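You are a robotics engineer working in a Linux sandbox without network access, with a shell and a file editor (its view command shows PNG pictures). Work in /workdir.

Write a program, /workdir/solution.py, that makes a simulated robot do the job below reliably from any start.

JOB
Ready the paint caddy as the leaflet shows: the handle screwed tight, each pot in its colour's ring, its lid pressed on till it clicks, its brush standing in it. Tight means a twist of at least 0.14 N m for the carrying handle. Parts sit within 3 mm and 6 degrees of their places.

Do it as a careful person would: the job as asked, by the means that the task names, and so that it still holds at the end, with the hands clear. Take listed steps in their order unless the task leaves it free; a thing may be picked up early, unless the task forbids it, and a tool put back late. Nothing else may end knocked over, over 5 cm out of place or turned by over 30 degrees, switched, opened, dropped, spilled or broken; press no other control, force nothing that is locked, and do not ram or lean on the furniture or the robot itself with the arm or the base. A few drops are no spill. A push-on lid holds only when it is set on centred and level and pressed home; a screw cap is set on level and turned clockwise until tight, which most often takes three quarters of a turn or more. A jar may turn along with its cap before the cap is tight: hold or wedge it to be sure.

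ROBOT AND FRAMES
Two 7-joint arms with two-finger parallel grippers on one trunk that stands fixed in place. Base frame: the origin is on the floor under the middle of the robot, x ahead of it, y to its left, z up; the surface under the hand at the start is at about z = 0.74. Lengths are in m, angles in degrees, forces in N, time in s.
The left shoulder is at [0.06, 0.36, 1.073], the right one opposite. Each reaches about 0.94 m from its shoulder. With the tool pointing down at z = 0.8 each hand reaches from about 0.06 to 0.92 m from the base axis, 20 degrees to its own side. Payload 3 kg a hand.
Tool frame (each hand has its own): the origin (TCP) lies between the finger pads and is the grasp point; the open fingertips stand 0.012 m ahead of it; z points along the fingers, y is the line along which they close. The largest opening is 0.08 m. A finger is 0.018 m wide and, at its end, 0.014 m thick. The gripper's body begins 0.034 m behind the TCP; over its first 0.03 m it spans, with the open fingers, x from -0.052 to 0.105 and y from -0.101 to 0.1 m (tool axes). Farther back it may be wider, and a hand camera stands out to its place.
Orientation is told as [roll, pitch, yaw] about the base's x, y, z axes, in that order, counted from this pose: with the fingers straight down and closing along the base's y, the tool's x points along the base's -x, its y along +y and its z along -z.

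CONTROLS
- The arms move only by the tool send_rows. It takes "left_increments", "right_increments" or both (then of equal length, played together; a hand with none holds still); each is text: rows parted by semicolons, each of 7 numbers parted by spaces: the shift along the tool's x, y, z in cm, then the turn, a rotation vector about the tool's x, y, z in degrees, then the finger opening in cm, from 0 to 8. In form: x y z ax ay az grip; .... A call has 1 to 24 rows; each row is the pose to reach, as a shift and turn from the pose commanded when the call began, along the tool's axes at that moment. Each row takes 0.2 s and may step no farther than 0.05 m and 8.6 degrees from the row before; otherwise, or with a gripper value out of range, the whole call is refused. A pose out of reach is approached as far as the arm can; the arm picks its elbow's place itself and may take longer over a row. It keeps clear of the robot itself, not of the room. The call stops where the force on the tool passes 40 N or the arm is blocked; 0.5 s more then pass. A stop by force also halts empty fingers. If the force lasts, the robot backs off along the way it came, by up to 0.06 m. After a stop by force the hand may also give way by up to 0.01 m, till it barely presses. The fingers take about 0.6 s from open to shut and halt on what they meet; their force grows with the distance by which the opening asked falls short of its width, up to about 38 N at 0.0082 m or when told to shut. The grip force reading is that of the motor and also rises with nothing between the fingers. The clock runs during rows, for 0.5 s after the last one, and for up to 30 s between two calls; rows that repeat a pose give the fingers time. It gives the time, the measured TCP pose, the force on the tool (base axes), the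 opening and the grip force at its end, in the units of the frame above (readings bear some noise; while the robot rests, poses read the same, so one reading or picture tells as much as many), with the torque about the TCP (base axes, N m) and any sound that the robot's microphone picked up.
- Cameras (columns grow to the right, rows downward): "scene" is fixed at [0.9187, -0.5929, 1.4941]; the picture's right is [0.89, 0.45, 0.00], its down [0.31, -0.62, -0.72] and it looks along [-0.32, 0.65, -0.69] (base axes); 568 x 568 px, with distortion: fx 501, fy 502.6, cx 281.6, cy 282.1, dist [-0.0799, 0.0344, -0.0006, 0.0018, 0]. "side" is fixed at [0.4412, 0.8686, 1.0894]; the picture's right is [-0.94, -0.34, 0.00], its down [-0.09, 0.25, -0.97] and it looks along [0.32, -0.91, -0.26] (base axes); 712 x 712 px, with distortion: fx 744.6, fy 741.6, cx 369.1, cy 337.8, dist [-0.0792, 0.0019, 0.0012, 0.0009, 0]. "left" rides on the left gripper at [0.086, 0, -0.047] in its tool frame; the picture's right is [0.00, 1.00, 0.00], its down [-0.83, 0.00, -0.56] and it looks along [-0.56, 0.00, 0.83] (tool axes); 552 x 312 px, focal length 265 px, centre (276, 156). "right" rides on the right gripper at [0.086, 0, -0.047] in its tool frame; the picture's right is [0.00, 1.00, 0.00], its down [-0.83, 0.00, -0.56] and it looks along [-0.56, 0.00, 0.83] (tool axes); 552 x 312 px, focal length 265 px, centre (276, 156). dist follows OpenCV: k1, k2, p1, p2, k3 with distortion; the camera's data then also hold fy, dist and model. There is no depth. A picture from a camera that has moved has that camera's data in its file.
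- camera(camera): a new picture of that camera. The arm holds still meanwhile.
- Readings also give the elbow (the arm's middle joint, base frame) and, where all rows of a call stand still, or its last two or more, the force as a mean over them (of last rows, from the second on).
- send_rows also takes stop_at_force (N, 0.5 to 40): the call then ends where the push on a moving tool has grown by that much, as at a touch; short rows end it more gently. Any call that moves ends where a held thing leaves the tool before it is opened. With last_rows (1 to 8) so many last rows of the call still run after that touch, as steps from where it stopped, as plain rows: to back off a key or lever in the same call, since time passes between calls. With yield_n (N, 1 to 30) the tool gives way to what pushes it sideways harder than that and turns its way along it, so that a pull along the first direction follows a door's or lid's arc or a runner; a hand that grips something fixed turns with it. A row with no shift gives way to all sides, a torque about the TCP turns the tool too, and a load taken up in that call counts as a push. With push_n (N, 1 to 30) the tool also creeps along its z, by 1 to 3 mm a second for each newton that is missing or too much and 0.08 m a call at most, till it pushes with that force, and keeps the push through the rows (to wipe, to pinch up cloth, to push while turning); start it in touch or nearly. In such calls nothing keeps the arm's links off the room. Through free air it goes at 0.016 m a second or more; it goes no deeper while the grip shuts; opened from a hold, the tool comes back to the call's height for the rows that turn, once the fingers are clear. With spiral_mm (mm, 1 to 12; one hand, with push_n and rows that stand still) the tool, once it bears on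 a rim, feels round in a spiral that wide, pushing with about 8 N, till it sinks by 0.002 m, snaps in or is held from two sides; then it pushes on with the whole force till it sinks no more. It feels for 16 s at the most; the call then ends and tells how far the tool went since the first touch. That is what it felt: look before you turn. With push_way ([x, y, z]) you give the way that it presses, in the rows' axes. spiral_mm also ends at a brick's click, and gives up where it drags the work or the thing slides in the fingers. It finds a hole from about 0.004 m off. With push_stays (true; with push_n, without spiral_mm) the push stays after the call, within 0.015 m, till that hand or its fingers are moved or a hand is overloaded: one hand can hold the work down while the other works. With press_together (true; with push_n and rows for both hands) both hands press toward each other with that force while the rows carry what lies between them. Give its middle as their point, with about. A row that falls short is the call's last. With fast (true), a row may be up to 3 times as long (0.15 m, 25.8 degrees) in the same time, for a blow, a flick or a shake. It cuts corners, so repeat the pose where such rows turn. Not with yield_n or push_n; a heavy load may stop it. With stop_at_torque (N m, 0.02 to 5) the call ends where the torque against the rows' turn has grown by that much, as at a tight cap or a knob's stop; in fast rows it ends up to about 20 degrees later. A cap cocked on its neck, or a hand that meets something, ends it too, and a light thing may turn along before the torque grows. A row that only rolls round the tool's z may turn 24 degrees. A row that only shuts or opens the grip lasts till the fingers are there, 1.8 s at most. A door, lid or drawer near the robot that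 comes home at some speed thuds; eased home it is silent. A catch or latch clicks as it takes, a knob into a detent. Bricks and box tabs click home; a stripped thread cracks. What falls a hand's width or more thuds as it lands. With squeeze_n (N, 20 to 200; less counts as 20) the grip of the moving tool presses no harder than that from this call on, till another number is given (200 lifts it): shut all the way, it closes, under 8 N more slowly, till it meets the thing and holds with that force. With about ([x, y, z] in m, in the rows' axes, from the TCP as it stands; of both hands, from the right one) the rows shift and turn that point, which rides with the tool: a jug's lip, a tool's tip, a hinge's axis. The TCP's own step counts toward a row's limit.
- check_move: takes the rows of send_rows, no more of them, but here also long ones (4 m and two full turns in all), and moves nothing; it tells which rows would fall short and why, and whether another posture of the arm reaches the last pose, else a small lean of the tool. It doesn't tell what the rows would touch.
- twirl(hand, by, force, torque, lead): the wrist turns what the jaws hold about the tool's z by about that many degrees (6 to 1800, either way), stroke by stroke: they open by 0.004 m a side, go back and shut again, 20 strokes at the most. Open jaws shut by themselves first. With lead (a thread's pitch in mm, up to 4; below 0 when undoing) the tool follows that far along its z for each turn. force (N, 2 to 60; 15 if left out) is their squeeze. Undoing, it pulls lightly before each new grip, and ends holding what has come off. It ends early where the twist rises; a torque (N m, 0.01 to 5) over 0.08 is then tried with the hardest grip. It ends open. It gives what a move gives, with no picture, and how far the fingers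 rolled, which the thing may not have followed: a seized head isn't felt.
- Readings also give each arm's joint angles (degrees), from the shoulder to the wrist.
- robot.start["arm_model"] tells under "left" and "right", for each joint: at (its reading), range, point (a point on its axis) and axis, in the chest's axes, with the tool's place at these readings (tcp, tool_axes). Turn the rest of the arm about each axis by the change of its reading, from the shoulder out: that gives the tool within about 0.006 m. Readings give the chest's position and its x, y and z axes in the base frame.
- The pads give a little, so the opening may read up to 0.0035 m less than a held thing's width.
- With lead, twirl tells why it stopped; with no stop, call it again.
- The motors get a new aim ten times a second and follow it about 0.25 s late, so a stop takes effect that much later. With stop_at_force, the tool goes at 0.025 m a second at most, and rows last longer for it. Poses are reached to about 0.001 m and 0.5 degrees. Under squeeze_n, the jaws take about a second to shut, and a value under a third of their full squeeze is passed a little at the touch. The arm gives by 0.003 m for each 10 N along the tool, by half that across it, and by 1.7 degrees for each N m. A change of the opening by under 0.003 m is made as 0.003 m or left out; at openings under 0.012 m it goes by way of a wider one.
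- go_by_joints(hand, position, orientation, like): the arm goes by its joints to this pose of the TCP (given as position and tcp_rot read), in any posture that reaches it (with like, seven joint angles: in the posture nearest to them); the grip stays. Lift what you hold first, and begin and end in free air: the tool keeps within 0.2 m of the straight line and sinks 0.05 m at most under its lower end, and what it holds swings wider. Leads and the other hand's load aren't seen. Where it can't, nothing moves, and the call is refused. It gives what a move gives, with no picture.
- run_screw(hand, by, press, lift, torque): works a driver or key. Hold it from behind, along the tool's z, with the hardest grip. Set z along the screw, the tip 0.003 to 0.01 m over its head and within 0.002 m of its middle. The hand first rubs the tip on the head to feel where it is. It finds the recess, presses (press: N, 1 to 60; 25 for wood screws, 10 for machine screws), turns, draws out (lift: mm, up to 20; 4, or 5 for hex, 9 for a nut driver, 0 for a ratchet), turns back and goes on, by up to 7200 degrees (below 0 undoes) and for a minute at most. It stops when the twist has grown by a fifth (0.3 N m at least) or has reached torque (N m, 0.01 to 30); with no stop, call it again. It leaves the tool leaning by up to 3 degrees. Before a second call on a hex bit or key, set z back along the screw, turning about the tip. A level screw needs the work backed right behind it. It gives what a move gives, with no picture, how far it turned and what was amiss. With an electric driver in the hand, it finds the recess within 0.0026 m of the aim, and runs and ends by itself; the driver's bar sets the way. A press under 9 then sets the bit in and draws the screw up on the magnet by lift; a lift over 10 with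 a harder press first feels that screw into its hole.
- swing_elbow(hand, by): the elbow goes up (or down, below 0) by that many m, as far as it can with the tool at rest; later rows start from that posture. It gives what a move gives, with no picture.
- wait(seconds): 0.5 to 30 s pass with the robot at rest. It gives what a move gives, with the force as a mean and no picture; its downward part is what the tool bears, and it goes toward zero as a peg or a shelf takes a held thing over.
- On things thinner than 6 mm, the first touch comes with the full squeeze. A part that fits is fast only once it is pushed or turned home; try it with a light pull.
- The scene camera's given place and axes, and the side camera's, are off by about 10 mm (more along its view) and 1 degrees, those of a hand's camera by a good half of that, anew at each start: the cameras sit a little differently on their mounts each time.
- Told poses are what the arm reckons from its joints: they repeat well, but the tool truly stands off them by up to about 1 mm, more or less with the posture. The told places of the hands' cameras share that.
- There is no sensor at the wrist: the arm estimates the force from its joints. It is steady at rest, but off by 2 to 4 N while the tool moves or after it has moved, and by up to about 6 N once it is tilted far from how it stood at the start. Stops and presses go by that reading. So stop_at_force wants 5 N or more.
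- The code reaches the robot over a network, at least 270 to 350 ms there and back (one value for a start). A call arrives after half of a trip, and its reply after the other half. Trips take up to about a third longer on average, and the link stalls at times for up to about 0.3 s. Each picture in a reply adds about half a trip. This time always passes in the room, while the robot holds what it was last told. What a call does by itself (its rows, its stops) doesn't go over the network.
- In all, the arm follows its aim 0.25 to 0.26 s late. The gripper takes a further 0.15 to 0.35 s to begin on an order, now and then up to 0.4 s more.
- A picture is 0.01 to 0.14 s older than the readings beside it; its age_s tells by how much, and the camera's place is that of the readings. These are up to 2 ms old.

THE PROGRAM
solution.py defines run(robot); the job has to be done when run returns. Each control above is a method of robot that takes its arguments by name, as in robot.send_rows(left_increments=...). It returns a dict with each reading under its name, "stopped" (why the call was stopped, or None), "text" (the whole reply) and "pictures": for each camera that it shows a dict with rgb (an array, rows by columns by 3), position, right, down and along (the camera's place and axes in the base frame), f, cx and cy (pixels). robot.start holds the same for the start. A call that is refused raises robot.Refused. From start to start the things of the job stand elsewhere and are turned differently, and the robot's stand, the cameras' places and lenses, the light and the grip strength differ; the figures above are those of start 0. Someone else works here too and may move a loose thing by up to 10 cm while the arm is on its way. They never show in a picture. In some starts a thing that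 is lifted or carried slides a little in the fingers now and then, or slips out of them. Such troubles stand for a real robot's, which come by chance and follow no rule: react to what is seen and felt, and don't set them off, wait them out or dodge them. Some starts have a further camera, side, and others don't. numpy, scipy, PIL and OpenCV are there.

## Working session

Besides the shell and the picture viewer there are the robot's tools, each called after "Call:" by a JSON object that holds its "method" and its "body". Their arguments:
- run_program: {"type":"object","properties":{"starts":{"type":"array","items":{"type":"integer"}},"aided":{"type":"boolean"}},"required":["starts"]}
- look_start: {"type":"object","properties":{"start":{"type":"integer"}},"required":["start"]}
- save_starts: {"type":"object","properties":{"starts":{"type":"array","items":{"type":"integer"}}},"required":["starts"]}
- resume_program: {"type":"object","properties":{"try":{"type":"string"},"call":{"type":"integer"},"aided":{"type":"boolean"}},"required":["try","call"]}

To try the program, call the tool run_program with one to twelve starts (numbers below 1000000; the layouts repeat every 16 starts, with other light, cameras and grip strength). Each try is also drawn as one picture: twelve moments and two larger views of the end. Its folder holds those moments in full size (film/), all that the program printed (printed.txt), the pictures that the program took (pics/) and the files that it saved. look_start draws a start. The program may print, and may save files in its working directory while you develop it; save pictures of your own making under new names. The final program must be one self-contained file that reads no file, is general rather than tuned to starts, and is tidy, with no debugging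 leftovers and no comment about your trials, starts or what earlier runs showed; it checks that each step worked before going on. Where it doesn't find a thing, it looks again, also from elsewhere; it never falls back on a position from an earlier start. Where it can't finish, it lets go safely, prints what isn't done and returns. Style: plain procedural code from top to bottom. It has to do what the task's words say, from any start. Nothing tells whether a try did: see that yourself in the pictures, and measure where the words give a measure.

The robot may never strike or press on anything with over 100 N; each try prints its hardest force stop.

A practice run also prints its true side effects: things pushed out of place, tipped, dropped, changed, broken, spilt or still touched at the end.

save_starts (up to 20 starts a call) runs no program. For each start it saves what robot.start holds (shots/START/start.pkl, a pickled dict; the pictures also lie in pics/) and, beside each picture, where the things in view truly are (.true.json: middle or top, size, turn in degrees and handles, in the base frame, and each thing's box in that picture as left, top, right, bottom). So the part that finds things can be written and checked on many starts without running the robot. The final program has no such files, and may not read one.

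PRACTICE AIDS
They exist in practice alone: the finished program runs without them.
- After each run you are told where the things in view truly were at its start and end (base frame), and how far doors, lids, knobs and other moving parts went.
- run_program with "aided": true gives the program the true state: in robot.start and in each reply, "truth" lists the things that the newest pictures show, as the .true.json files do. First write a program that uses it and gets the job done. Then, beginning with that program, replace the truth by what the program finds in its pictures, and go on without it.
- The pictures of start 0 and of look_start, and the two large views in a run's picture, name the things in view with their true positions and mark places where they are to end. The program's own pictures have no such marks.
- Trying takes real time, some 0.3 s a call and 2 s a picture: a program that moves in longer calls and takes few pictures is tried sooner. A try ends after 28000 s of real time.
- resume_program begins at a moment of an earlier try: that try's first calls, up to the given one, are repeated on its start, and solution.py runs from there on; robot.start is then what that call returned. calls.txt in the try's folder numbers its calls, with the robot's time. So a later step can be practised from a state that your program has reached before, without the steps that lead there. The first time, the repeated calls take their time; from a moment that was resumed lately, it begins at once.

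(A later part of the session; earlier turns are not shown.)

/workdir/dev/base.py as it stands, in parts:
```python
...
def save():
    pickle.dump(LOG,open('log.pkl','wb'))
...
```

View /workdir/runs/036_start4004/film.png

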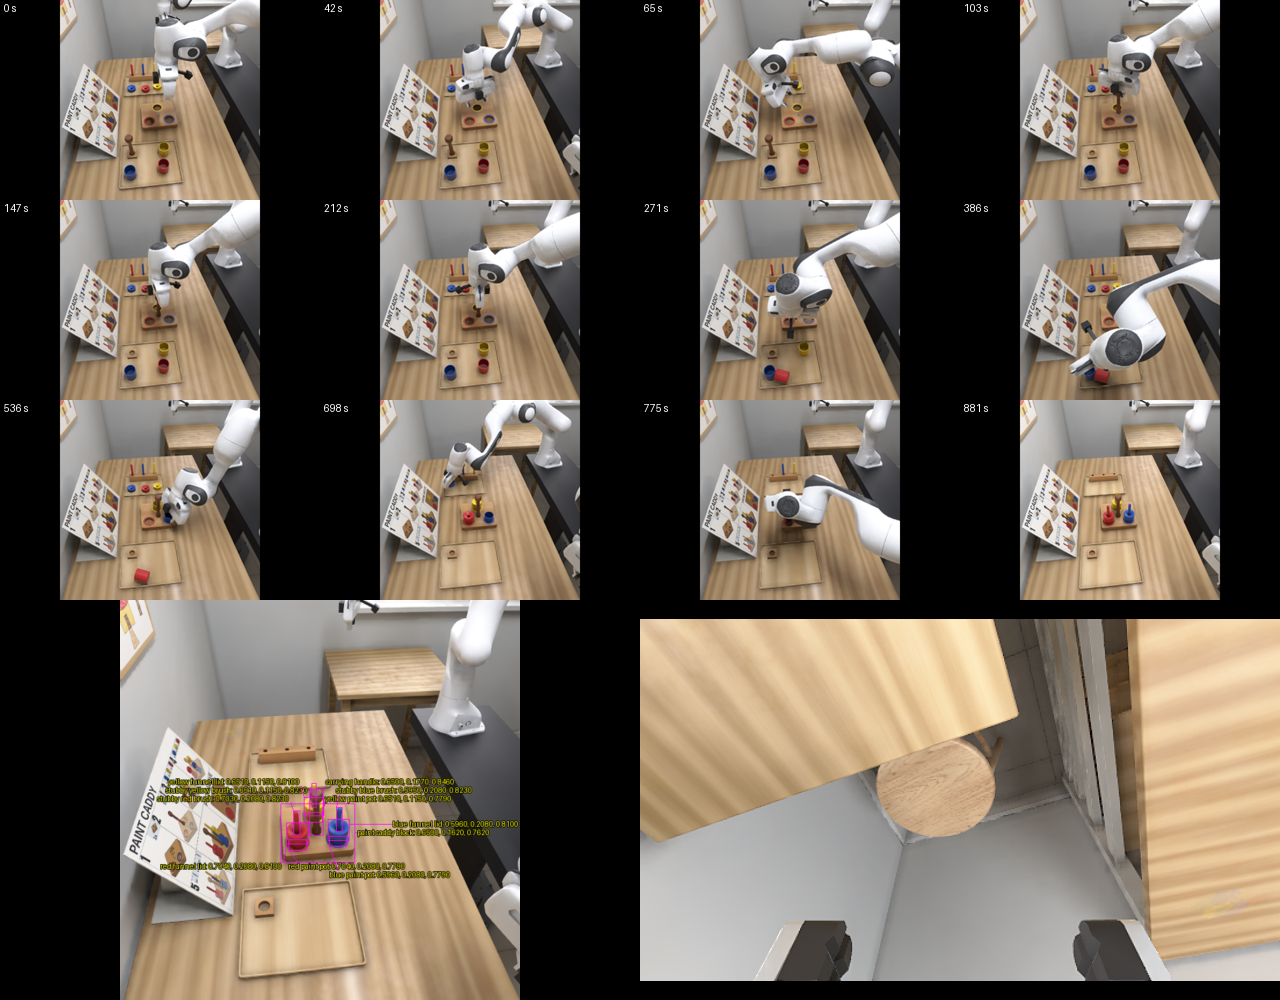

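Call:
{"method": "run_program", "body": {"starts": [4008,4009,4010,4011,4012,4013,4014,4015]}}

```text
start 4008: the program ran to its end; ended at 669 s after 354 calls; force stops 0; side effects: none; picture: runs/037_start4008/film.png
truly, at the start (base frame, m): paint caddy block middle [0.745, 0.144, 0.762], turned -17.0 degrees; red paint pot middle [0.709, 0.435, 0.771], turned -179.0 degrees; stubby red brush middle [0.84, -0.238, 0.811], turned -90.0 degrees; yellow paint pot middle [0.685, 0.356, 0.771], turned -86.0 degrees; stubby yellow brush middle [0.69, -0.238, 0.811], turned -90.0 degrees; blue paint pot middle [0.834, 0.461, 0.771], turned -86.0 degrees; stubby blue brush middle [0.765, -0.238, 0.811], turned -90.0 degrees; carrying handle middle [0.835, 0.361, 0.819], turned 94.0 degrees; red funnel lid middle [0.765, -0.135, 0.755], turned 90.0 degrees; yellow funnel lid middle [0.679, -0.14, 0.755], turned 90.0 degrees; blue funnel lid middle [0.851, -0.138, 0.755], turned 90.0 degrees; paint caddy leaflet middle [1.018, 0.128, 0.873], turned -91.0 degrees; paint pot tray middle [0.752, 0.405, 0.749], turned -86.0 degrees; lid and brush tray middle [0.765, -0.18, 0.764], turned -90.0 degrees
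truly, at the end (base frame, m): paint caddy block middle [0.744, 0.143, 0.762], turned -18.0 degrees; red paint pot middle [0.679, 0.115, 0.779], turned 179.0 degrees; stubby red brush middle [0.679, 0.116, 0.823], turned -1.0 degrees; yellow paint pot middle [0.759, 0.187, 0.779], turned -76.0 degrees; stubby yellow brush middle [0.759, 0.187, 0.823], turned -90.0 degrees; blue paint pot middle [0.782, 0.083, 0.779], turned -75.0 degrees; stubby blue brush middle [0.783, 0.083, 0.823], turned -110.0 degrees; carrying handle middle [0.74, 0.128, 0.846], turned 167.0 degrees; red funnel lid middle [0.679, 0.115, 0.81], turned 108.0 degrees; yellow funnel lid middle [0.759, 0.187, 0.81], turned 63.0 degrees; blue funnel lid middle [0.782, 0.083, 0.81], turned -169.0 degrees; yellow painting shirt middle [0.647, 0.858, 0.772], its own corners (two of the hem, then the upper outer ends) [[0.63, 0.812, 0.741], [0.635, 0.877, 0.741], [0.63, 0.944, 0.741], [0.688, 0.798, 0.741]], the middle of its top edge [0.64, 0.899, 0.774], 19% lying open
red brush: it slipped out of the fingers
The paint caddy is ready.

start 4009: the program ran to its end; ended at 633 s after 360 calls; force stops 0; side effects: none; picture: runs/037_start4009/film.png
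truly, at the start (base frame, m): paint caddy block middle [0.667, 0.117, 0.762], turned 15.0 degrees; red paint pot middle [0.712, 0.431, 0.771], turned -74.0 degrees; stubby red brush middle [0.777, -0.229, 0.811], turned -85.0 degrees; yellow paint pot middle [0.635, 0.344, 0.771], turned -78.0 degrees; stubby yellow brush middle [0.628, -0.241, 0.811], turned -85.0 degrees; blue paint pot middle [0.768, 0.468, 0.771], turned -78.0 degrees; stubby blue brush middle [0.702, -0.235, 0.811], turned -85.0 degrees; carrying handle middle [0.783, 0.369, 0.819], turned 102.0 degrees; red funnel lid middle [0.682, -0.14, 0.755], turned 0.0 degrees; yellow funnel lid middle [0.609, -0.144, 0.755], turned 95.0 degrees; blue funnel lid middle [0.78, -0.128, 0.755], turned 95.0 degrees; lid and brush tray middle [0.698, -0.177, 0.764], turned -85.0 degrees; paint pot tray middle [0.694, 0.402, 0.749], turned -78.0 degrees
truly, at the end (base frame, m): paint caddy block middle [0.668, 0.117, 0.762], turned 13.0 degrees; red paint pot middle [0.627, 0.059, 0.779], turned -73.0 degrees; stubby red brush middle [0.626, 0.059, 0.824], turned -85.0 degrees; yellow paint pot middle [0.658, 0.163, 0.779], turned -80.0 degrees; stubby yellow brush middle [0.659, 0.163, 0.823], turned -85.0 degrees; blue paint pot middle [0.73, 0.084, 0.779], turned 171.0 degrees; stubby blue brush middle [0.73, 0.085, 0.824], turned -85.0 degrees; carrying handle middle [0.672, 0.102, 0.846], turned -101.0 degrees; red funnel lid middle [0.627, 0.059, 0.81], turned 30.0 degrees; yellow funnel lid middle [0.658, 0.163, 0.81], turned 94.0 degrees; blue funnel lid middle [0.73, 0.084, 0.81], turned -125.0 degrees; purple dabber middle [0.37, 0.83, 0.765], turned -90.0 degrees; orange dabber middle [0.421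, 0.919, 0.769], turned -90.0 degrees; yellow painting shirt middle [0.597, 0.858, 0.772], its own corners (two of the hem, then the upper outer ends) [[0.58, 0.812, 0.741], [0.585, 0.877, 0.741], [0.58, 0.944, 0.741], [0.638, 0.797, 0.741]], the middle of its top edge [0.59, 0.899, 0.774], 19% lying open; white tub middle [0.39, 0.95, 0.76], turned -90.0 degrees
blue pot: it isn't seen where it was
The paint caddy is ready.

start 4010: the program ran to its end; ended at 552 s after 313 calls; force stops 0; side effects: none; picture: runs/037_start4010/film.png
truly, at the start (base frame, m): paint caddy block middle [0.644, 0.154, 0.762], turned 98.0 degrees; red paint pot middle [0.697, 0.521, 0.771], turned -95.0 degrees; stubby red brush middle [0.79, -0.138, 0.811], turned -90.0 degrees; yellow paint pot middle [0.622, 0.433, 0.771], turned -95.0 degrees; stubby yellow brush middle [0.64, -0.138, 0.811], turned -90.0 degrees; blue paint pot middle [0.784, 0.516, 0.771], turned -95.0 degrees; stubby blue brush middle [0.715, -0.138, 0.811], turned -90.0 degrees; carrying handle middle [0.771, 0.416, 0.819], turned 85.0 degrees; red funnel lid middle [0.724, -0.058, 0.755], turned -15.0 degrees; yellow funnel lid middle [0.629, -0.04, 0.755], turned 90.0 degrees; blue funnel lid middle [0.801, -0.038, 0.755], turned 90.0 degrees; paint pot tray middle [0.695, 0.473, 0.749], turned -95.0 degrees; lid and brush tray middle [0.715, -0.08, 0.764], turned -90.0 degrees
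truly, at the end (base frame, m): paint caddy block middle [0.647, 0.155, 0.762], turned 94.0 degrees; red paint pot middle [0.696, 0.104, 0.779], turned -136.0 degrees; stubby red brush middle [0.696, 0.104, 0.823], turned -90.0 degrees; yellow paint pot middle [0.601, 0.152, 0.779], turned -95.0 degrees; stubby yellow brush middle [0.602, 0.152, 0.823], turned -90.0 degrees; blue paint pot middle [0.691, 0.212, 0.779], turned -97.0 degrees; stubby blue brush middle [0.691, 0.212, 0.823], turned -120.0 degrees; carrying handle middle [0.662, 0.156, 0.846], turned -109.0 degrees; red funnel lid middle [0.696, 0.104, 0.81], turned -95.0 degrees; yellow funnel lid middle [0.601, 0.152, 0.81], turned 90.0 degrees; blue funnel lid middle [0.691, 0.212, 0.81], turned 50.0 degrees
The paint caddy is ready.

start 4011: the program ran to its end; ended at 928 s after 579 calls; force stops 0; side effects: none; picture: runs/037_start4011/film.png
truly, at the start (base frame, m): paint caddy block middle [0.708, 0.184, 0.762], turned 30.0 degrees; red paint pot middle [0.761, 0.49, 0.771], turned -92.0 degrees; stubby red brush middle [0.84, -0.188, 0.811], turned -90.0 degrees; yellow paint pot middle [0.69, 0.399, 0.771], turned -92.0 degrees; stubby yellow brush middle [0.69, -0.188, 0.811], turned -90.0 degrees; blue paint pot middle [0.848, 0.489, 0.771], turned -92.0 degrees; stubby blue brush middle [0.765, -0.188, 0.811], turned -90.0 degrees; carrying handle middle [0.84, 0.389, 0.819], turned 88.0 degrees; red funnel lid middle [0.765, -0.085, 0.755], turned 90.0 degrees; yellow funnel lid middle [0.679, -0.09, 0.755], turned 90.0 degrees; blue funnel lid middle [0.851, -0.088, 0.755], turned 90.0 degrees; lid and brush tray middle [0.765, -0.13, 0.764], turned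 -90.0 degrees; paint pot tray middle [0.761, 0.442, 0.749], turned -92.0 degrees
truly, at the end (base frame, m): paint caddy block middle [0.714, 0.185, 0.762], turned 30.0 degrees; red paint pot middle [0.691, 0.117, 0.779], turned -82.0 degrees; stubby red brush middle [0.691, 0.117, 0.823], turned -90.0 degrees; yellow paint pot middle [0.691, 0.226, 0.779], turned -93.0 degrees; stubby yellow brush middle [0.691, 0.226, 0.823], turned -90.0 degrees; blue paint pot middle [0.784, 0.172, 0.779], turned 176.0 degrees; stubby blue brush middle [0.783, 0.172, 0.823], turned 179.0 degrees; carrying handle middle [0.722, 0.171, 0.846], turned 128.0 degrees; red funnel lid middle [0.691, 0.117, 0.81], turned 140.0 degrees; yellow funnel lid middle [0.691, 0.226, 0.81], turned 100.0 degrees; blue funnel lid middle [0.784, 0.172, 0.81], turned 121.0 degrees; purple dabber middle [0.42, 0.88, 0.765], turned -90.0 degrees; orange dabber middle [0.471, 0.969, 0.769], turned -90.0 degrees; yellow painting shirt middle [0.647, 0.908, 0.772], its own corners (two of the hem, then the upper outer ends) [[0.63, 0.862, 0.741], [0.635, 0.927, 0.741], [0.63, 0.994, 0.741], [0.688, 0.847, 0.741]], the middle of its top edge [0.64, 0.949, 0.774], 19% lying open; white tub middle [0.44, 1.0, 0.76], turned -90.0 degrees
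yellow pot: it isn't seen where it was
blue lid: it doesn't go in
The paint caddy is ready.

start 4012: the program ran to its end; ended at 546 s after 319 calls; force stops 0; side effects: none; picture: runs/037_start4012/film.png
truly, at the start (base frame, m): paint caddy block middle [0.673, 0.233, 0.762], turned -8.0 degrees; red paint pot middle [0.675, 0.512, 0.771], turned 116.0 degrees; stubby red brush middle [0.726, -0.135, 0.811], turned -92.0 degrees; yellow paint pot middle [0.589, 0.436, 0.771], turned -91.0 degrees; stubby yellow brush middle [0.576, -0.13, 0.811], turned -92.0 degrees; blue paint pot middle [0.745, 0.529, 0.771], turned -91.0 degrees; stubby blue brush middle [0.651, -0.133, 0.811], turned -92.0 degrees; carrying handle middle [0.739, 0.429, 0.819], turned 89.0 degrees; red funnel lid middle [0.655, -0.03, 0.755], turned 88.0 degrees; yellow funnel lid middle [0.569, -0.032, 0.755], turned 88.0 degrees; blue funnel lid middle [0.741, -0.036, 0.755], turned 88.0 degrees; paint pot tray middle [0.66, 0.48, 0.749], turned -91.0 degrees; paint caddy leaflet middle [0.917, 0.186, 0.873], turned -89.0 degrees; lid and brush tray middle [0.653, -0.075, 0.764], turned -92.0 degrees
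truly, at the end (base frame, m): paint caddy block middle [0.677, 0.232, 0.762], turned -12.0 degrees; red paint pot middle [0.615, 0.198, 0.779], turned 116.0 degrees; stubby red brush middle [0.615, 0.199, 0.823], turned -92.0 degrees; yellow paint pot middle [0.687, 0.277, 0.779], turned -102.0 degrees; stubby yellow brush middle [0.687, 0.276, 0.823], turned -92.0 degrees; blue paint pot middle [0.719, 0.174, 0.779], turned -140.0 degrees; stubby blue brush middle [0.719, 0.174, 0.823], turned -172.0 degrees; carrying handle middle [0.674, 0.216, 0.846], turned -144.0 degrees; red funnel lid middle [0.615, 0.198, 0.81], turned 107.0 degrees; yellow funnel lid middle [0.687, 0.277, 0.81], turned 77.0 degrees; blue funnel lid middle [0.719, 0.174, 0.81], turned -42.0 degrees; purple dabber middle [0.32, 0.93, 0.765], turned -90.0 degrees; yellow painting shirt middle [0.547, 0.958, 0.772], its own corners (two of the hem, then the upper outer ends) [[0.53, 0.912, 0.741], [0.535, 0.977, 0.741], [0.53, 1.044, 0.741], [0.588, 0.897, 0.741]], the middle of its top edge [0.54, 0.999, 0.774], 19% lying open; paint pot tray middle [0.66, 0.48, 0.749], turned -91.0 degrees
The paint caddy is ready.

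start 4013: the program ran to its end; ended at 530 s after 322 calls; force stops 0; side effects: none; picture: runs/037_start4013/film.png
truly, at the start (base frame, m): paint caddy block middle [0.616, 0.186, 0.762], turned 14.0 degrees; red paint pot middle [0.628, 0.513, 0.771], turned -13.0 degrees; stubby red brush middle [0.722, -0.142, 0.811], turned -91.0 degrees; yellow paint pot middle [0.583, 0.433, 0.771], turned -96.0 degrees; stubby yellow brush middle [0.572, -0.138, 0.811], turned -91.0 degrees; blue paint pot middle [0.747, 0.51, 0.771], turned -96.0 degrees; stubby blue brush middle [0.647, -0.14, 0.811], turned -91.0 degrees; carrying handle middle [0.732, 0.411, 0.819], turned 84.0 degrees; red funnel lid middle [0.659, -0.048, 0.755], turned -23.0 degrees; yellow funnel lid middle [0.564, -0.039, 0.755], turned 89.0 degrees; blue funnel lid middle [0.736, -0.042, 0.755], turned 89.0 degrees; lid and brush tray middle [0.648, -0.082, 0.764], turned -91.0 degrees
truly, at the end (base frame, m): paint caddy block middle [0.621, 0.187, 0.762], turned 10.0 degrees; red paint pot middle [0.576, 0.132, 0.779], turned 26.0 degrees; stubby red brush middle [0.577, 0.132, 0.823], turned -91.0 degrees; yellow paint pot middle [0.614, 0.233, 0.779], turned -87.0 degrees; stubby yellow brush middle [0.615, 0.232, 0.823], turned -91.0 degrees; blue paint pot middle [0.683, 0.151, 0.779], turned -106.0 degrees; stubby blue brush middle [0.683, 0.152, 0.823], turned -141.0 degrees; carrying handle middle [0.624, 0.172, 0.846], turned -169.0 degrees; red funnel lid middle [0.576, 0.132, 0.81], turned 37.0 degrees; yellow funnel lid middle [0.614, 0.233, 0.81], turned 88.0 degrees; blue funnel lid middle [0.683, 0.151, 0.81], turned -32.0 degrees; purple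 dabber middle [0.32, 0.93, 0.765], turned -90.0 degrees; yellow painting shirt middle [0.547, 0.958, 0.772], its own corners (two of the hem, then the upper outer ends) [[0.53, 0.912, 0.741], [0.535, 0.977, 0.741], [0.53, 1.044, 0.741], [0.588, 0.897, 0.741]], the middle of its top edge [0.54, 0.999, 0.774], 19% lying open; paint pot tray middle [0.658, 0.47, 0.749], turned -96.0 degrees; orange dabber middle [0.371, 1.019, 0.769], turned -90.0 degrees
The paint caddy is ready.

start 4014: the program ran to its end; ended at 643 s after 357 calls; force stops 0; side effects: none; picture: runs/037_start4014/film.png
truly, at the start (base frame, m): paint caddy block middle [0.663, 0.127, 0.762], turned -180.0 degrees; red paint pot middle [0.721, 0.418, 0.771], turned -140.0 degrees; stubby red brush middle [0.765, -0.242, 0.811], turned -92.0 degrees; yellow paint pot middle [0.641, 0.347, 0.771], turned -91.0 degrees; stubby yellow brush middle [0.616, -0.237, 0.811], turned -92.0 degrees; blue paint pot middle [0.797, 0.44, 0.771], turned -91.0 degrees; stubby blue brush middle [0.691, -0.24, 0.811], turned -92.0 degrees; carrying handle middle [0.791, 0.34, 0.819], turned 89.0 degrees; red funnel lid middle [0.693, -0.137, 0.755], turned 88.0 degrees; yellow funnel lid middle [0.607, -0.139, 0.755], turned 88.0 degrees; blue funnel lid middle [0.779, -0.142, 0.755], turned 88.0 degrees; paint pot tray middle [0.712, 0.391, 0.749], turned -91.0 degrees; paint caddy leaflet middle [0.965, 0.1, 0.873], turned -90.0 degrees
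truly, at the end (base frame, m): paint caddy block middle [0.667, 0.131, 0.762], turned 178.0 degrees; red paint pot middle [0.723, 0.174, 0.779], turned -123.0 degrees; stubby red brush middle [0.723, 0.174, 0.824], turned 82.0 degrees; yellow paint pot middle [0.664, 0.084, 0.779], turned -83.0 degrees; stubby yellow brush middle [0.664, 0.083, 0.823], turned -52.0 degrees; blue paint pot middle [0.615, 0.18, 0.779], turned -91.0 degrees; stubby blue brush middle [0.615, 0.18, 0.823], turned -92.0 degrees; carrying handle middle [0.667, 0.146, 0.846], turned 166.0 degrees; red funnel lid middle [0.723, 0.174, 0.81], turned 34.0 degrees; yellow funnel lid middle [0.664, 0.084, 0.81], turned 141.0 degrees; blue funnel lid middle [0.615, 0.18, 0.81], turned 108.0 degrees; purple dabber middle [0.37, 0.83, 0.765], turned -90.0 degrees; orange dabber middle [0.421, 0.919, 0.769], turned -90.0 degrees; yellow painting shirt middle [0.597, 0.858, 0.772], its own corners (two of the hem, then the upper outer ends) [[0.58, 0.812, 0.741], [0.585, 0.877, 0.741], [0.58, 0.944, 0.741], [0.638, 0.797, 0.741]], the middle of its top edge [0.59, 0.899, 0.774], 19% lying open; white tub middle [0.39, 0.95, 0.76], turned -90.0 degrees
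yellow pot: it slipped out of the fingers
blue brush: it slipped out of the fingers
The paint caddy is ready.

start 4015: the program ran to its end; ended at 587 s after 331 calls; force stops 0; side effects: none; picture: runs/037_start4015/film.png
truly, at the start (base frame, m): paint caddy block middle [0.65, 0.088, 0.762], turned 98.0 degrees; red paint pot middle [0.654, 0.437, 0.771], turned -89.0 degrees; stubby red brush middle [0.74, -0.238, 0.811], turned -90.0 degrees; yellow paint pot middle [0.588, 0.342, 0.771], turned -89.0 degrees; stubby yellow brush middle [0.59, -0.238, 0.811], turned -90.0 degrees; blue paint pot middle [0.741, 0.441, 0.771], turned -89.0 degrees; stubby blue brush middle [0.665, -0.238, 0.811], turned -90.0 degrees; carrying handle middle [0.738, 0.34, 0.819], turned 91.0 degrees; red funnel lid middle [0.665, -0.135, 0.755], turned 90.0 degrees; yellow funnel lid middle [0.579, -0.14, 0.755], turned 90.0 degrees; blue funnel lid middle [0.751, -0.138, 0.755], turned 90.0 degrees; paint pot tray middle [0.657, 0.389, 0.749], turned -89.0 degrees; lid and brush tray middle [0.665, -0.18, 0.764], turned -90.0 degrees; paint caddy leaflet middle [0.922, 0.07, 0.873], turned -90.0 degrees
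truly, at the end (base frame, m): paint caddy block middle [0.651, 0.091, 0.762], turned 94.0 degrees; red paint pot middle [0.701, 0.041, 0.779], turned -140.0 degrees; stubby red brush middle [0.701, 0.041, 0.823], turned -89.0 degrees; yellow paint pot middle [0.604, 0.088, 0.779], turned -87.0 degrees; stubby yellow brush middle [0.604, 0.088, 0.823], turned -89.0 degrees; blue paint pot middle [0.694, 0.148, 0.779], turned -91.0 degrees; stubby blue brush middle [0.695, 0.148, 0.823], turned -110.0 degrees; carrying handle middle [0.667, 0.092, 0.846], turned -92.0 degrees; red funnel lid middle [0.701, 0.041, 0.81], turned -51.0 degrees; yellow funnel lid middle [0.604, 0.088, 0.81], turned 113.0 degrees; blue funnel lid middle [0.694, 0.148, 0.81], turned 81.0 degrees; yellow painting shirt middle [0.547, 0.858, 0.772], its own corners (two of the hem, then the upper outer ends) [[0.53, 0.812, 0.741], [0.535, 0.877, 0.741], [0.53, 0.944, 0.741], [0.588, 0.797, 0.741]], the middle of its top edge [0.54, 0.899, 0.774], 19% lying open
blue lid: the fingers missed it
The paint caddy is ready.
```

```bash
cd /workdir; ls runs/037_start4011 runs/037_start4011/pics | head -30; ls runs/037_start4011/pics | wc -l; head -c 1500 runs/037_start4011/calls.txt; cat runs/037_start4011/printed.txt
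```

```text
runs/037_start4011:
calls.txt
film
film.png
pics
printed.txt
solution.py

runs/037_start4011/pics:
000_left.json
000_left.png
000_right.json
000_right.png
000_scene.json
000_scene.png
000_side.json
000_side.png
006_left.json
006_left.png
009_left.json
009_left.png
013_left.json
013_left.png
020_right.json
020_right.png
023_right.json
023_right.png
027_right.json
027_right.png
031_right.json
170
1 0.3 s check_move
2 3.8 s send_rows
3 4.3 s check_move
4 6.9 s send_rows
5 7.3 s camera
6 8.0 s check_move
7 10.8 s send_rows
8 11.2 s camera
9 11.8 s check_move
10 14.8 s send_rows
11 15.2 s camera
12 17.3 s check_move
13 22.4 s send_rows
14 23.1 s check_move
15 28.7 s send_rows
16 29.1 s camera
17 29.9 s check_move
18 33.1 s send_rows
19 33.5 s camera
20 34.3 s check_move
21 37.8 s send_rows
22 38.1 s camera
23 39.0 s check_move
24 42.6 s send_rows
25 43.0 s camera
26 43.8 s check_move
27 49.7 s send_rows
28 50.8 s send_rows
29 51.4 s check_move
30 55.7 s send_rows
31 56.1 s camera
32 56.8 s check_move
33 60.7 s send_rows
34 61.1 s camera
35 61.8 s check_move
36 65.7 s send_rows
37 66.1 s camera
38 66.9 s check_move
39 71.0 s send_rows
40 71.3 s camera
41 72.1 s check_move
42 76.4 s send_rows
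43 76.8 s camera
44 77.4 s check_move
45 80.4 s send_rows
46 80.7 s camera
47 81.4 s check_move
48 84.3 s send_rows
49 84.7 s camera
50 87.5 s check_move
51 92.2 s send_rows
52 92.6 s camera
53 93.8 s send_rows
54 96.3 s send_rows
55 97.8 s send_rows
56 98.2 s camera
57 99.9 s send_rows
58 100.4 s check_move
59 103.9 s send_rows
60 104.3 s camera
61 105.6 s send_rows
62 106.6 s send_rows
63 107.8 s send_rows
64 108.9 s send_rows
65 112.2 s send_rows
66 113.3 s send_rows
67 118.8 s send_rows
68 120.7 s send_rows
69 121.0 s camera
70 122.3 s send_rows
71 125.9 s send_rows
72 127.6 s send_rows
73 128.7 s send_rows
74 135.5 s send_rows
75 137.5 s send_rows
76 137.8 s camera
77 139.1 s senyellow pot: it isn't seen where it was
blue lid: it doesn't go in
The paint caddy is ready.
```

View /workdir/runs/037_start4011/film.png

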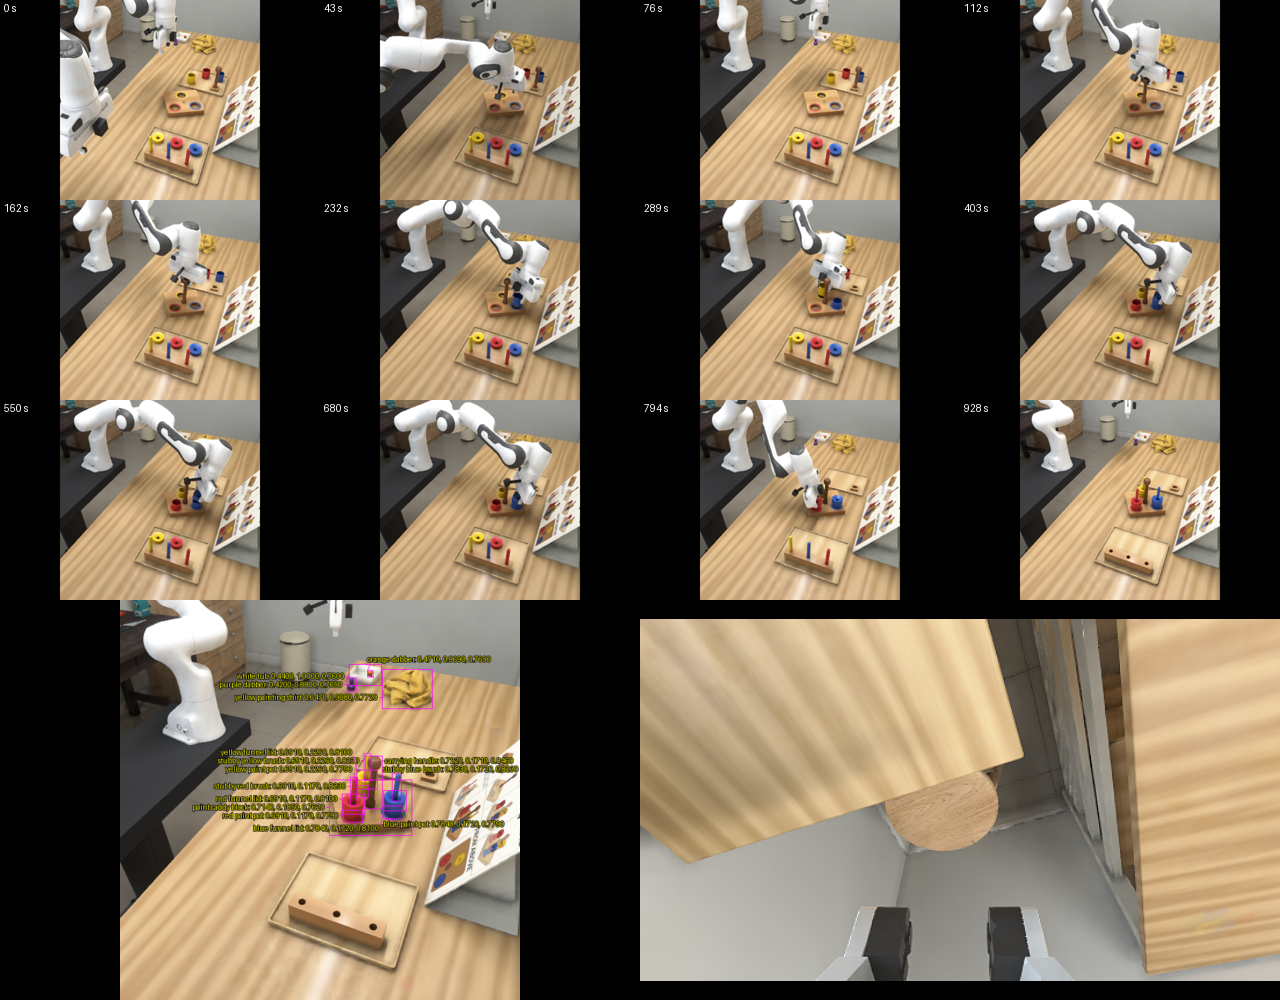

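```bash
cd /workdir && awk '$2>370 && $2<790' runs/037_start4011/calls.txt | awk '{printf "%s:%s%s ", $1,$2, ($4=="camera"?"C":($4=="check_move"?"k":""))}'; echo; ls runs/037_start4011/pics/*.png | xargs -n1 basename | tr '\n' ' '; cat dev/offl.py; cat dev/mkexp.py; cat dev/harness.py
```

```text
195:371.1 196:372.1 197:372.6k 198:377.8 199:378.2C 200:379.5 201:381.9 202:384.0 203:384.4C 204:386.0 205:386.9k 206:392.1 207:392.5C 208:394.0 209:394.4C 210:395.9 211:396.3C 212:397.8 213:398.9 214:401.6 215:402.7 216:403.7 217:404.8 218:405.9 219:406.9 220:408.7 221:409.8 222:410.9 223:412.0 224:413.1 225:414.2 226:415.9 227:417.0 228:418.1 229:419.2 230:420.3 231:421.3 232:423.0 233:424.1 234:425.2 235:426.3 236:427.3 237:428.5 238:430.2 239:431.4 240:432.4 241:433.5 242:434.6 243:435.7 244:437.2 245:438.4 246:439.5 247:441.1 248:442.2 249:443.3 250:444.4 251:445.5 252:446.6 253:448.3 254:449.4 255:450.6 256:451.6 257:452.7 258:453.8 259:455.4 260:456.5 261:457.5 262:458.6 263:460.6 264:461.7 265:462.8 266:463.9 267:465.4 268:466.5 269:467.6 270:468.6 271:469.7 272:470.8 273:471.9 274:472.3C 275:473.6 276:474.7 277:475.8 278:476.9 279:478.0 280:480.6 281:481.8 282:482.8 283:483.9 284:485.0 285:486.1 286:487.7 287:488.8 288:489.9 289:491.0 290:492.5 291:493.6 292:494.7 293:495.8 294:496.9 295:498.0 296:499.6 297:500.7 298:501.8 299:502.8 300:503.9 301:504.9 302:506.6 303:507.7 304:508.8 305:510.5 306:511.6 307:512.7 308:513.8 309:514.9 310:515.9 311:517.7 312:518.8 313:519.8 314:520.9 315:522.0 316:523.6 317:524.7 318:525.8 319:526.9 320:527.9 321:529.1 322:530.8 323:531.9 324:533.0 325:534.1 326:535.2 327:537.0 328:538.0 329:539.1 330:540.7 331:541.8 332:542.9 333:544.0 334:545.1 335:546.2 336:547.3 337:547.6C 338:549.0 339:550.0 340:551.1 341:553.9 342:554.9 343:556.0 344:557.1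 345:558.2 346:559.3 347:561.0 348:562.0 349:563.1 350:564.1 351:565.2 352:566.4 353:568.2 354:569.3 355:570.4 356:572.2 357:573.4 358:574.4 359:575.5 360:577.2 361:578.3 362:579.4 363:581.0 364:582.1 365:583.2 366:584.2 367:585.3 368:586.4 369:587.8 370:588.9 371:590.0 372:591.5 373:592.6 374:593.7 375:595.6 376:596.7 377:597.8 378:599.3 379:600.4 380:601.6 381:603.3 382:604.4 383:605.5 384:606.5 385:607.7k 386:612.6 387:613.0C 388:614.4 389:616.9 390:618.5 391:620.0 392:620.4k 393:624.3 394:624.7C 395:625.4k 396:628.2 397:628.6C 398:629.2k 399:632.1 400:632.6C 401:635.3k 402:638.8 403:639.2C 404:640.5 405:643.0 406:645.0 407:645.4C 408:647.0 409:648.0k 410:653.5 411:653.8C 412:655.3 413:655.7C 414:657.4 415:657.9C 416:659.2 417:660.3 418:661.5 419:662.5 420:664.7 421:665.8 422:666.8 423:669.1 424:670.3 425:671.6 426:672.6 427:674.4 428:675.5 429:676.6 430:677.7 431:678.8 432:679.9 433:681.5 434:682.5 435:683.6 436:684.8 437:685.8 438:687.7 439:689.0 440:690.0 441:691.1 442:692.1 443:693.8 444:694.9 445:696.0 446:697.2 447:699.0 448:700.1 449:701.2 450:702.2 451:703.3 452:704.5 453:706.2 454:708.5 455:710.0 456:711.5 457:713.0 458:714.4 459:715.9 460:717.8 461:719.4 462:720.8 463:721.2C 464:722.8k 465:727.0 466:727.3C 467:728.6 468:731.1 469:733.1 470:733.6C 471:735.3 472:735.9k 473:740.4 474:740.8C 475:742.3 476:743.4 477:744.5 478:745.6 479:746.7 480:749.9 481:752.1 482:753.6 483:755.1 484:756.7 485:758.3 486:760.2 487:761.7 488:762.1C 489:763.7k 490:768.4 491:768.8C 492:770.1 493:772.7 494:774.9 495:775.2C 496:776.9 497:777.5k 498:781.0 499:781.4C 500:782.7 501:783.7 502:784.8 503:785.9 504:787.0 
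000_left.png 000_right.png 000_scene.png 000_side.png 006_left.png 009_left.png 013_left.png 020_right.png 023_right.png 027_right.png 031_right.png 039_left.png 042_left.png 046_left.png 050_left.png 055_left.png 058_left.png 062_left.png 066_left.png 072_left.png 077_left.png 088_left.png 097_left.png 106_left.png 115_left.png 123_left.png 134_left.png 138_left.png 143_left.png 148_left.png 158_left.png 162_left.png 167_left.png 170_left.png 173_left.png 177_left.png 181_left.png 185_left.png 193_left.png 198_left.png 202_left.png 206_left.png 212_left.png 218_right.png 222_right.png 226_right.png 237_left.png 242_left.png 246_left.png 248_left.png 250_left.png 317_left.png 382_left.png 435_left.png 442_left.png 445_left.png 448_left.png 451_left.png 456_left.png 460_left.png 462_left.png 464_left.png 514_left.png 517_left.png 521_left.png 525_left.png 540_left.png 543_left.png 547_left.png 551_left.png 566_left.png 569_left.png 573_left.png 577_left.png 583_left.png 587_left.png 591_left.png 595_left.png 601_left.png 606_right.png 610_right.png 615_right.png 624_right.png 629_left.png 632_left.png import sys,json; sys.path.insert(0,'/workdir/dev')
from clean import *
import clean as C
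from PIL import Image
def pic(run,n):
    p=json.load(open(f'/workdir/runs/{run}/pics/{n}.json')); p['rgb']=np.array(Image.open(f'/workdir/runs/{run}/pics/{n}.png').convert('RGB')); return p
def vw(run,n,w,opening=0.08):
    h=n.split('_')[1]; p=pic(run,n)
    class R:
        def camera(s,camera): return {'pictures':{h:p}}
    w['robot']=R(); w['reading']={h+'_opening':opening}; return look(w,h)
def new_world():
    return {"mount": {h: np.zeros(6) for h in SIDE}, "calibrated": set(), "table": TABLE, "leaflet": (np.inf, 0), "things": {}, "fixtures": {}, "missing": []}
def calib(run,w,names):
    it=iter(names); C.take_turn=lambda *a:None; C.look_at=lambda w,*a:vw(run,next(it),w); C.bearing=lambda *a:0
    C.calibrate(w,names[0].split('_')[1])
"""usage: mkexp.py body.py  -> solution.py = clean + world of 031_start3002 (lids on) + body"""
import sys,pickle,base64; sys.path.insert(0,'/workdir/dev')
from chk import *
if not os.path.exists('dev/w3002.pkl'):
    run='031_start3002'; w,names=finished(run)
    for c in COLOURS: del w['things']['brush',c]
    take_stock(w,[vw(run,n,w) for n in names[11:14]][:0] or [vw(run,n+'_left',w,0.025) for n in('370','374')]) if 0 else None
    r=find_block(w,[vw(run,'297_right',w,0.012)],riders_of(w))
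    for x in r: w['things'][name_of(x)].update(x)
    st=pickle.load(open('shots/10/start.pkl','rb'))
    w.update(arms=st['arm_model'],chest=np.array(st['chest position']),holder='right',clicks=0,bumps=[],misses=[],stale=False,opening={'left':.067,'right':0})
    v=vw(run,'297_right',w,0.012); ax=UP
    load=new_thing('brush','red',v['tool']-0.119*UP); load['sunk']=0; load['score']=.9
    print(fit_load(w,v,load,np.array([.002,.002,.002,1,1,1]),np.eye(3)),load)
    w['things']['brush','red']=w['load']=load
    for c,x in (('blue',.715),('yellow',.64)): w['things']['brush',c]=dict(new_thing('brush',c,[x,-.138,.744]),score=.9)
    w['fast']={n for n in PARTS if n[0]!='brush'}; w.pop('robot'); pickle.dump(w,open('dev/w3002.pkl','wb'))
blob=base64.b64encode(open('dev/w3002.pkl','rb').read()).decode()
open('solution.py','w').write(open('dev/clean.py').read()+f'''
import pickle,base64
def start_world(robot):
    w=pickle.loads(base64.b64decode({blob!r})); w['robot']=robot; w['reading']=robot.start; return w
def tru(w,h='right'):
    t={{x['name']:x for x in w['robot'].camera(camera=h)['truth']}}
    return ' | '.join('%s %s t%s'%(k[-5:],np.int32(np.round(np.array(t[k]['centre'])*1e3)),t[k]['tilt']) for k in ('stubby red brush','red funnel lid') if k in t)
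'''+open(sys.argv[1]).read())


# ================= development harness =================
import pickle as _pk, time as _tm, traceback as _tb
_LOG = []; _W = {}; _N = [0]
_NAMES = {'pot': '%s paint pot', 'lid': '%s funnel lid', 'brush': 'stubby %s brush', 'handle': 'carrying handle%.0s'}
def _r(a, k=1000, d=1): return ' '.join('%.*f' % (d, v * k) for v in np.ravel(a))
class _Bot:
    def __init__(s, r): s.r = r; s.start = r.start; s.Refused = r.Refused
    def __getattr__(s, n):
        f = getattr(s.r, n)
        def g(**k):
            _N[0] += 1
            x = f(**k)
            y = dict(x)
            if x.get('pictures'):
                y['pictures'] = {c: dict(p, rgb=cv2.imencode('.png', p['rgb'])[1]) for c, p in x['pictures'].items()}
                if 'truth' in x: _W['truth'] = {t['name']: t for t in x['truth']}
            w = _W.get('w')
            _LOG.append((_N[0], n, k, y, _pk.dumps({a: b for a, b in w.items() if a != 'robot'}) if w and n == 'camera' else None))
            if n == 'send_rows':
                h = 'left' if 'left_increments' in k else 'right'
                ex = [l for l in x['text'].split('\n') if not l.startswith(('left_', 'right_', 'chest', 'time_s')) and 'joints allow' not in l and 'asked' not in l]
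                print('  #%d %s n=%d %s t=%.0f p=%s r=%s F=%s Tz=%.2f o=%.1f/%.0f%s %s' % (_N[0], h[0], k[h + '_increments'].count(';') + 1, ','.join('%s=%s' % (a[-6:], b) for a, b in k.items() if 'incr' not in a), x['time_s'], _r(x[h + '_position']), _r(x[h + '_tcp_rot'], 1), _r(x[h + '_force'], 1), x[h + '_wrist_torque'][2], x[h + '_opening'] * 1000, x[h + '_grip_force'], ' STOP' if x['stopped'] else '', ex or ''))
            elif n == 'go_by_joints': print('  #%d joints' % _N[0], x[k['hand'] + '_joint angles'], x[k['hand'] + '_position'], x['stopped'])
            elif n == 'check_move' and 'would fall short' in x['text']: print('  #%d check:' % _N[0], x['text'][:260].replace('\n', ' | '))
            elif n == 'camera': print('  #%d picture %s' % (_N[0], k['camera']))
            return x
        return g
def _tr(t):
    x = _W.get('truth', {}).get(_NAMES.get(t['kind'], '%s') % t['colour'])
    return '' if not x else ' | true %s tilt %s err %s' % (_r(x['centre'], d=0), x['tilt'], _r(along(t, HEIGHT[t['kind']] / 2) - x['centre']))
def _th(t): return '%s %s foot %s ax %s s%.2f%s' % (t['colour'], t['kind'], _r(t['foot']), _r(t['axis'][:2], 57.3), t.get('score', 0), _tr(t))
def _wrap(name, after=None, before=None):
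    f = globals()[name]
    def g(*a, **k):
        if before: before(*a, **k)
        t = _tm.time(); r = f(*a, **k)
        if after: after(r, _tm.time() - t, *a, **k)
        return r
    globals()[name] = g
_wrap('fit', lambda r, t, *a, **k: _W.update(fit=r))
_wrap('fit_part', None, lambda w, n: is_placed(w, n) or print('=====', n, 'real %.0f' % (_tm.time() - _W['t0'])))
_wrap('take_stock', lambda r, t, w, v: print('  stock %.1fs missing' % t, w['missing'], 'leaflet', np.round(w['leaflet'], 3), *['\n  #   ' + _th(x) for x in w['things'].values() if not x.get('placed')]))
_wrap('set_up', None, lambda w: _W.update(w=w))
def _sb(w, s, e):
    _W['backs'] = _W.get('backs', 0) + 1
    _W['same'] = _W.get('same', 0) + 1 if _W.get('last') == (s, str(e)) else 0; _W['last'] = (s, str(e))
    if not isinstance(e, RuntimeError) or _W['same'] > 6 or _W['backs'] > _W.get('limit', 9): raise SystemExit('stop: %r' % e)
_wrap('set_back', None, _sb)
_wrap('check_caddy', lambda r, t, w: print('  checked', [n for n in PARTS if not is_placed(w, n)]))
_wrap('find_route', lambda r, t, w, h, a, b, room: (r is None or t > 5) and print('  route', room, r is not None, '%.1fs' % t))
_wrap('calibrate', lambda r, t, w, h: print('  calibrated', h, _r(w['mount'][h]), 'stud', _r(block_frame(rings_of(w))[0]), 'share %.2f' % _W['fit'][0]))
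_wrap('plan', lambda r, t, w, th: print('  plan %.1fs' % t, r and (r[0], r[1].round(3), th['grip'], r[2] and _th(r[2]))))
_wrap('plan_push', lambda r, t, w, th: print('  push %.1fs' % t, r[0], r[1].round(3), r[2][:2].round(3)))
_wrap('see_again', lambda r, t, w, v, g, *a: print('  see', 'NOT' if r is None else 'few' if r is g else 'ok', '%.2f n %d' % _W['fit'], _th((r or g)[0]) if len(g) == 1 else 'stud %s yaw %.2f' % (_r(block_frame((r or g)[:3])[0]), block_frame((r or g)[:3])[1].as_rotvec(degrees=True)[2])))
_wrap('take_hold', lambda r, t, w, h, th, *p: print('  held %.2f n %d' % _W['fit'], 'in hand', _r(th['in_hand'][0]), 'slant %.1f' % np.degrees(np.arctan2(th['in_hand'][1][0], -th['in_hand'][1][2])), _th(th)))
_wrap('see_load', lambda r, t, w, v: print('  load share %.2f n %d' % _W['fit'], 'in hand', _r(w['load']['in_hand'][0]), 'slant %.1f y %.1f' % (np.degrees(np.arctan2(w['load']['in_hand'][1][0], -w['load']['in_hand'][1][2])), 57.3 * w['load']['in_hand'][1][1]), _th(w['load'])))
_wrap('lower', lambda r, t, *a: print('  touched at %.1f' % (r * 1000)))
_run = run
def run(robot):
    _W['t0'] = _tm.time()
    import sys, io
    out = sys.stdout; sys.stdout = open('full.txt', 'w')
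    try: _run(_Bot(robot))
    except BaseException: _tb.print_exc(file=sys.stdout)
    finally:
        sys.stdout.close(); sys.stdout = out
        print(''.join(l for l in open('full.txt') if not l.startswith(('  ', '====')))[-500:], end='')
        _pk.dump((robot.start, _LOG), open('log.pkl', 'wb')); print('real', round(_tm.time() - _W['t0']), 'calls', _N[0])
_wrap('twist_withstood', lambda r, t, *a: print('  twist %.2f' % r))
_wrap('see_seated', lambda r, t, w, h, th: th['kind'] == 'brush' and print('  lean %.1f' % (1e3 * np.linalg.norm(lean_of(w, th))), _tr(th)))
```

```bash
cd /workdir && cat dev/chk.py; python3 - <<'E'
from PIL import Image,ImageDraw
ns=['237','242','246','250','317','382','451','456','464']
W=Image.new('RGB',(552*3,312*3))
for i,n in enumerate(ns):
    im=Image.open(f'runs/037_start4011/pics/{n}_left.png').convert('RGB'); ImageDraw.Draw(im).text((4,4),n,fill='white'); W.paste(im,(552*(i%3),312*(i//3)))
W.save('dev/m4011.png')
E
```

```text
import sys,glob,os; sys.path.insert(0,'/workdir/dev')
from offl import *
def finished(run):
    names=sorted(os.path.basename(p)[:-4] for p in glob.glob(f'/workdir/runs/{run}/pics/*.png'))[4:]
    i=next(k for k,n in enumerate(names) if 'right' in n)
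    w=new_world(); take_stock(w,[vw(run,n,w) for n in names[:i]])
    calib(run,w,names[i:i+4]); calib(run,w,names[i+4:i+8]); w['fast']=set(PARTS)
    for n in PARTS: w['things'][n]=dict(place_for(w,*n,driven=True),placed=True,score=0.9)
    return w,names
def tell(w,t): return 'off %s tilt %.1f mid %s home %s'%(((t['foot']-place_for(w,*name_of(t),driven=True)['foot'])*1e3).round(1),tilt_of(t),((along(t,.07)-along(place_for(w,*name_of(t),driven=True),.07))*1e3).round(1),is_home(w,t))
def check(w,views,say=print):
    riders=find_block(w,views,riders_of(w))
    for r in riders: w['things'][name_of(r)].update(r)
    for r in map(dict,riders[3:]):
        s,c=fit(views,[r],riders,IN_PLACE,(6,3,2)); say(name_of(r),'%.2f'%s,c,tell(w,r))
if __name__=='__main__':
    run='031_start3002'; w,_=finished(run)
    check(w,[vw(run,n+'_left',w,0.025) for n in('370','374')])
    w['things']['brush','red']['placed']=False
    V=[vw(run,n+'_left',w,0.025) for n in('380','383','386','389','392')]
    for k in (3,5):
        take_stock(w,V[:k]); t=w['things']['brush','red']; print(k,'%.2f'%t['score'],tell(w,t),t.get('sunk'))
    g=dict(t); print(fit([vw(run,'396_left',w,0.031)],[g],list(w['things'].values()),SHOVED,(20,10,5,3,2)),tell(w,g))
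```

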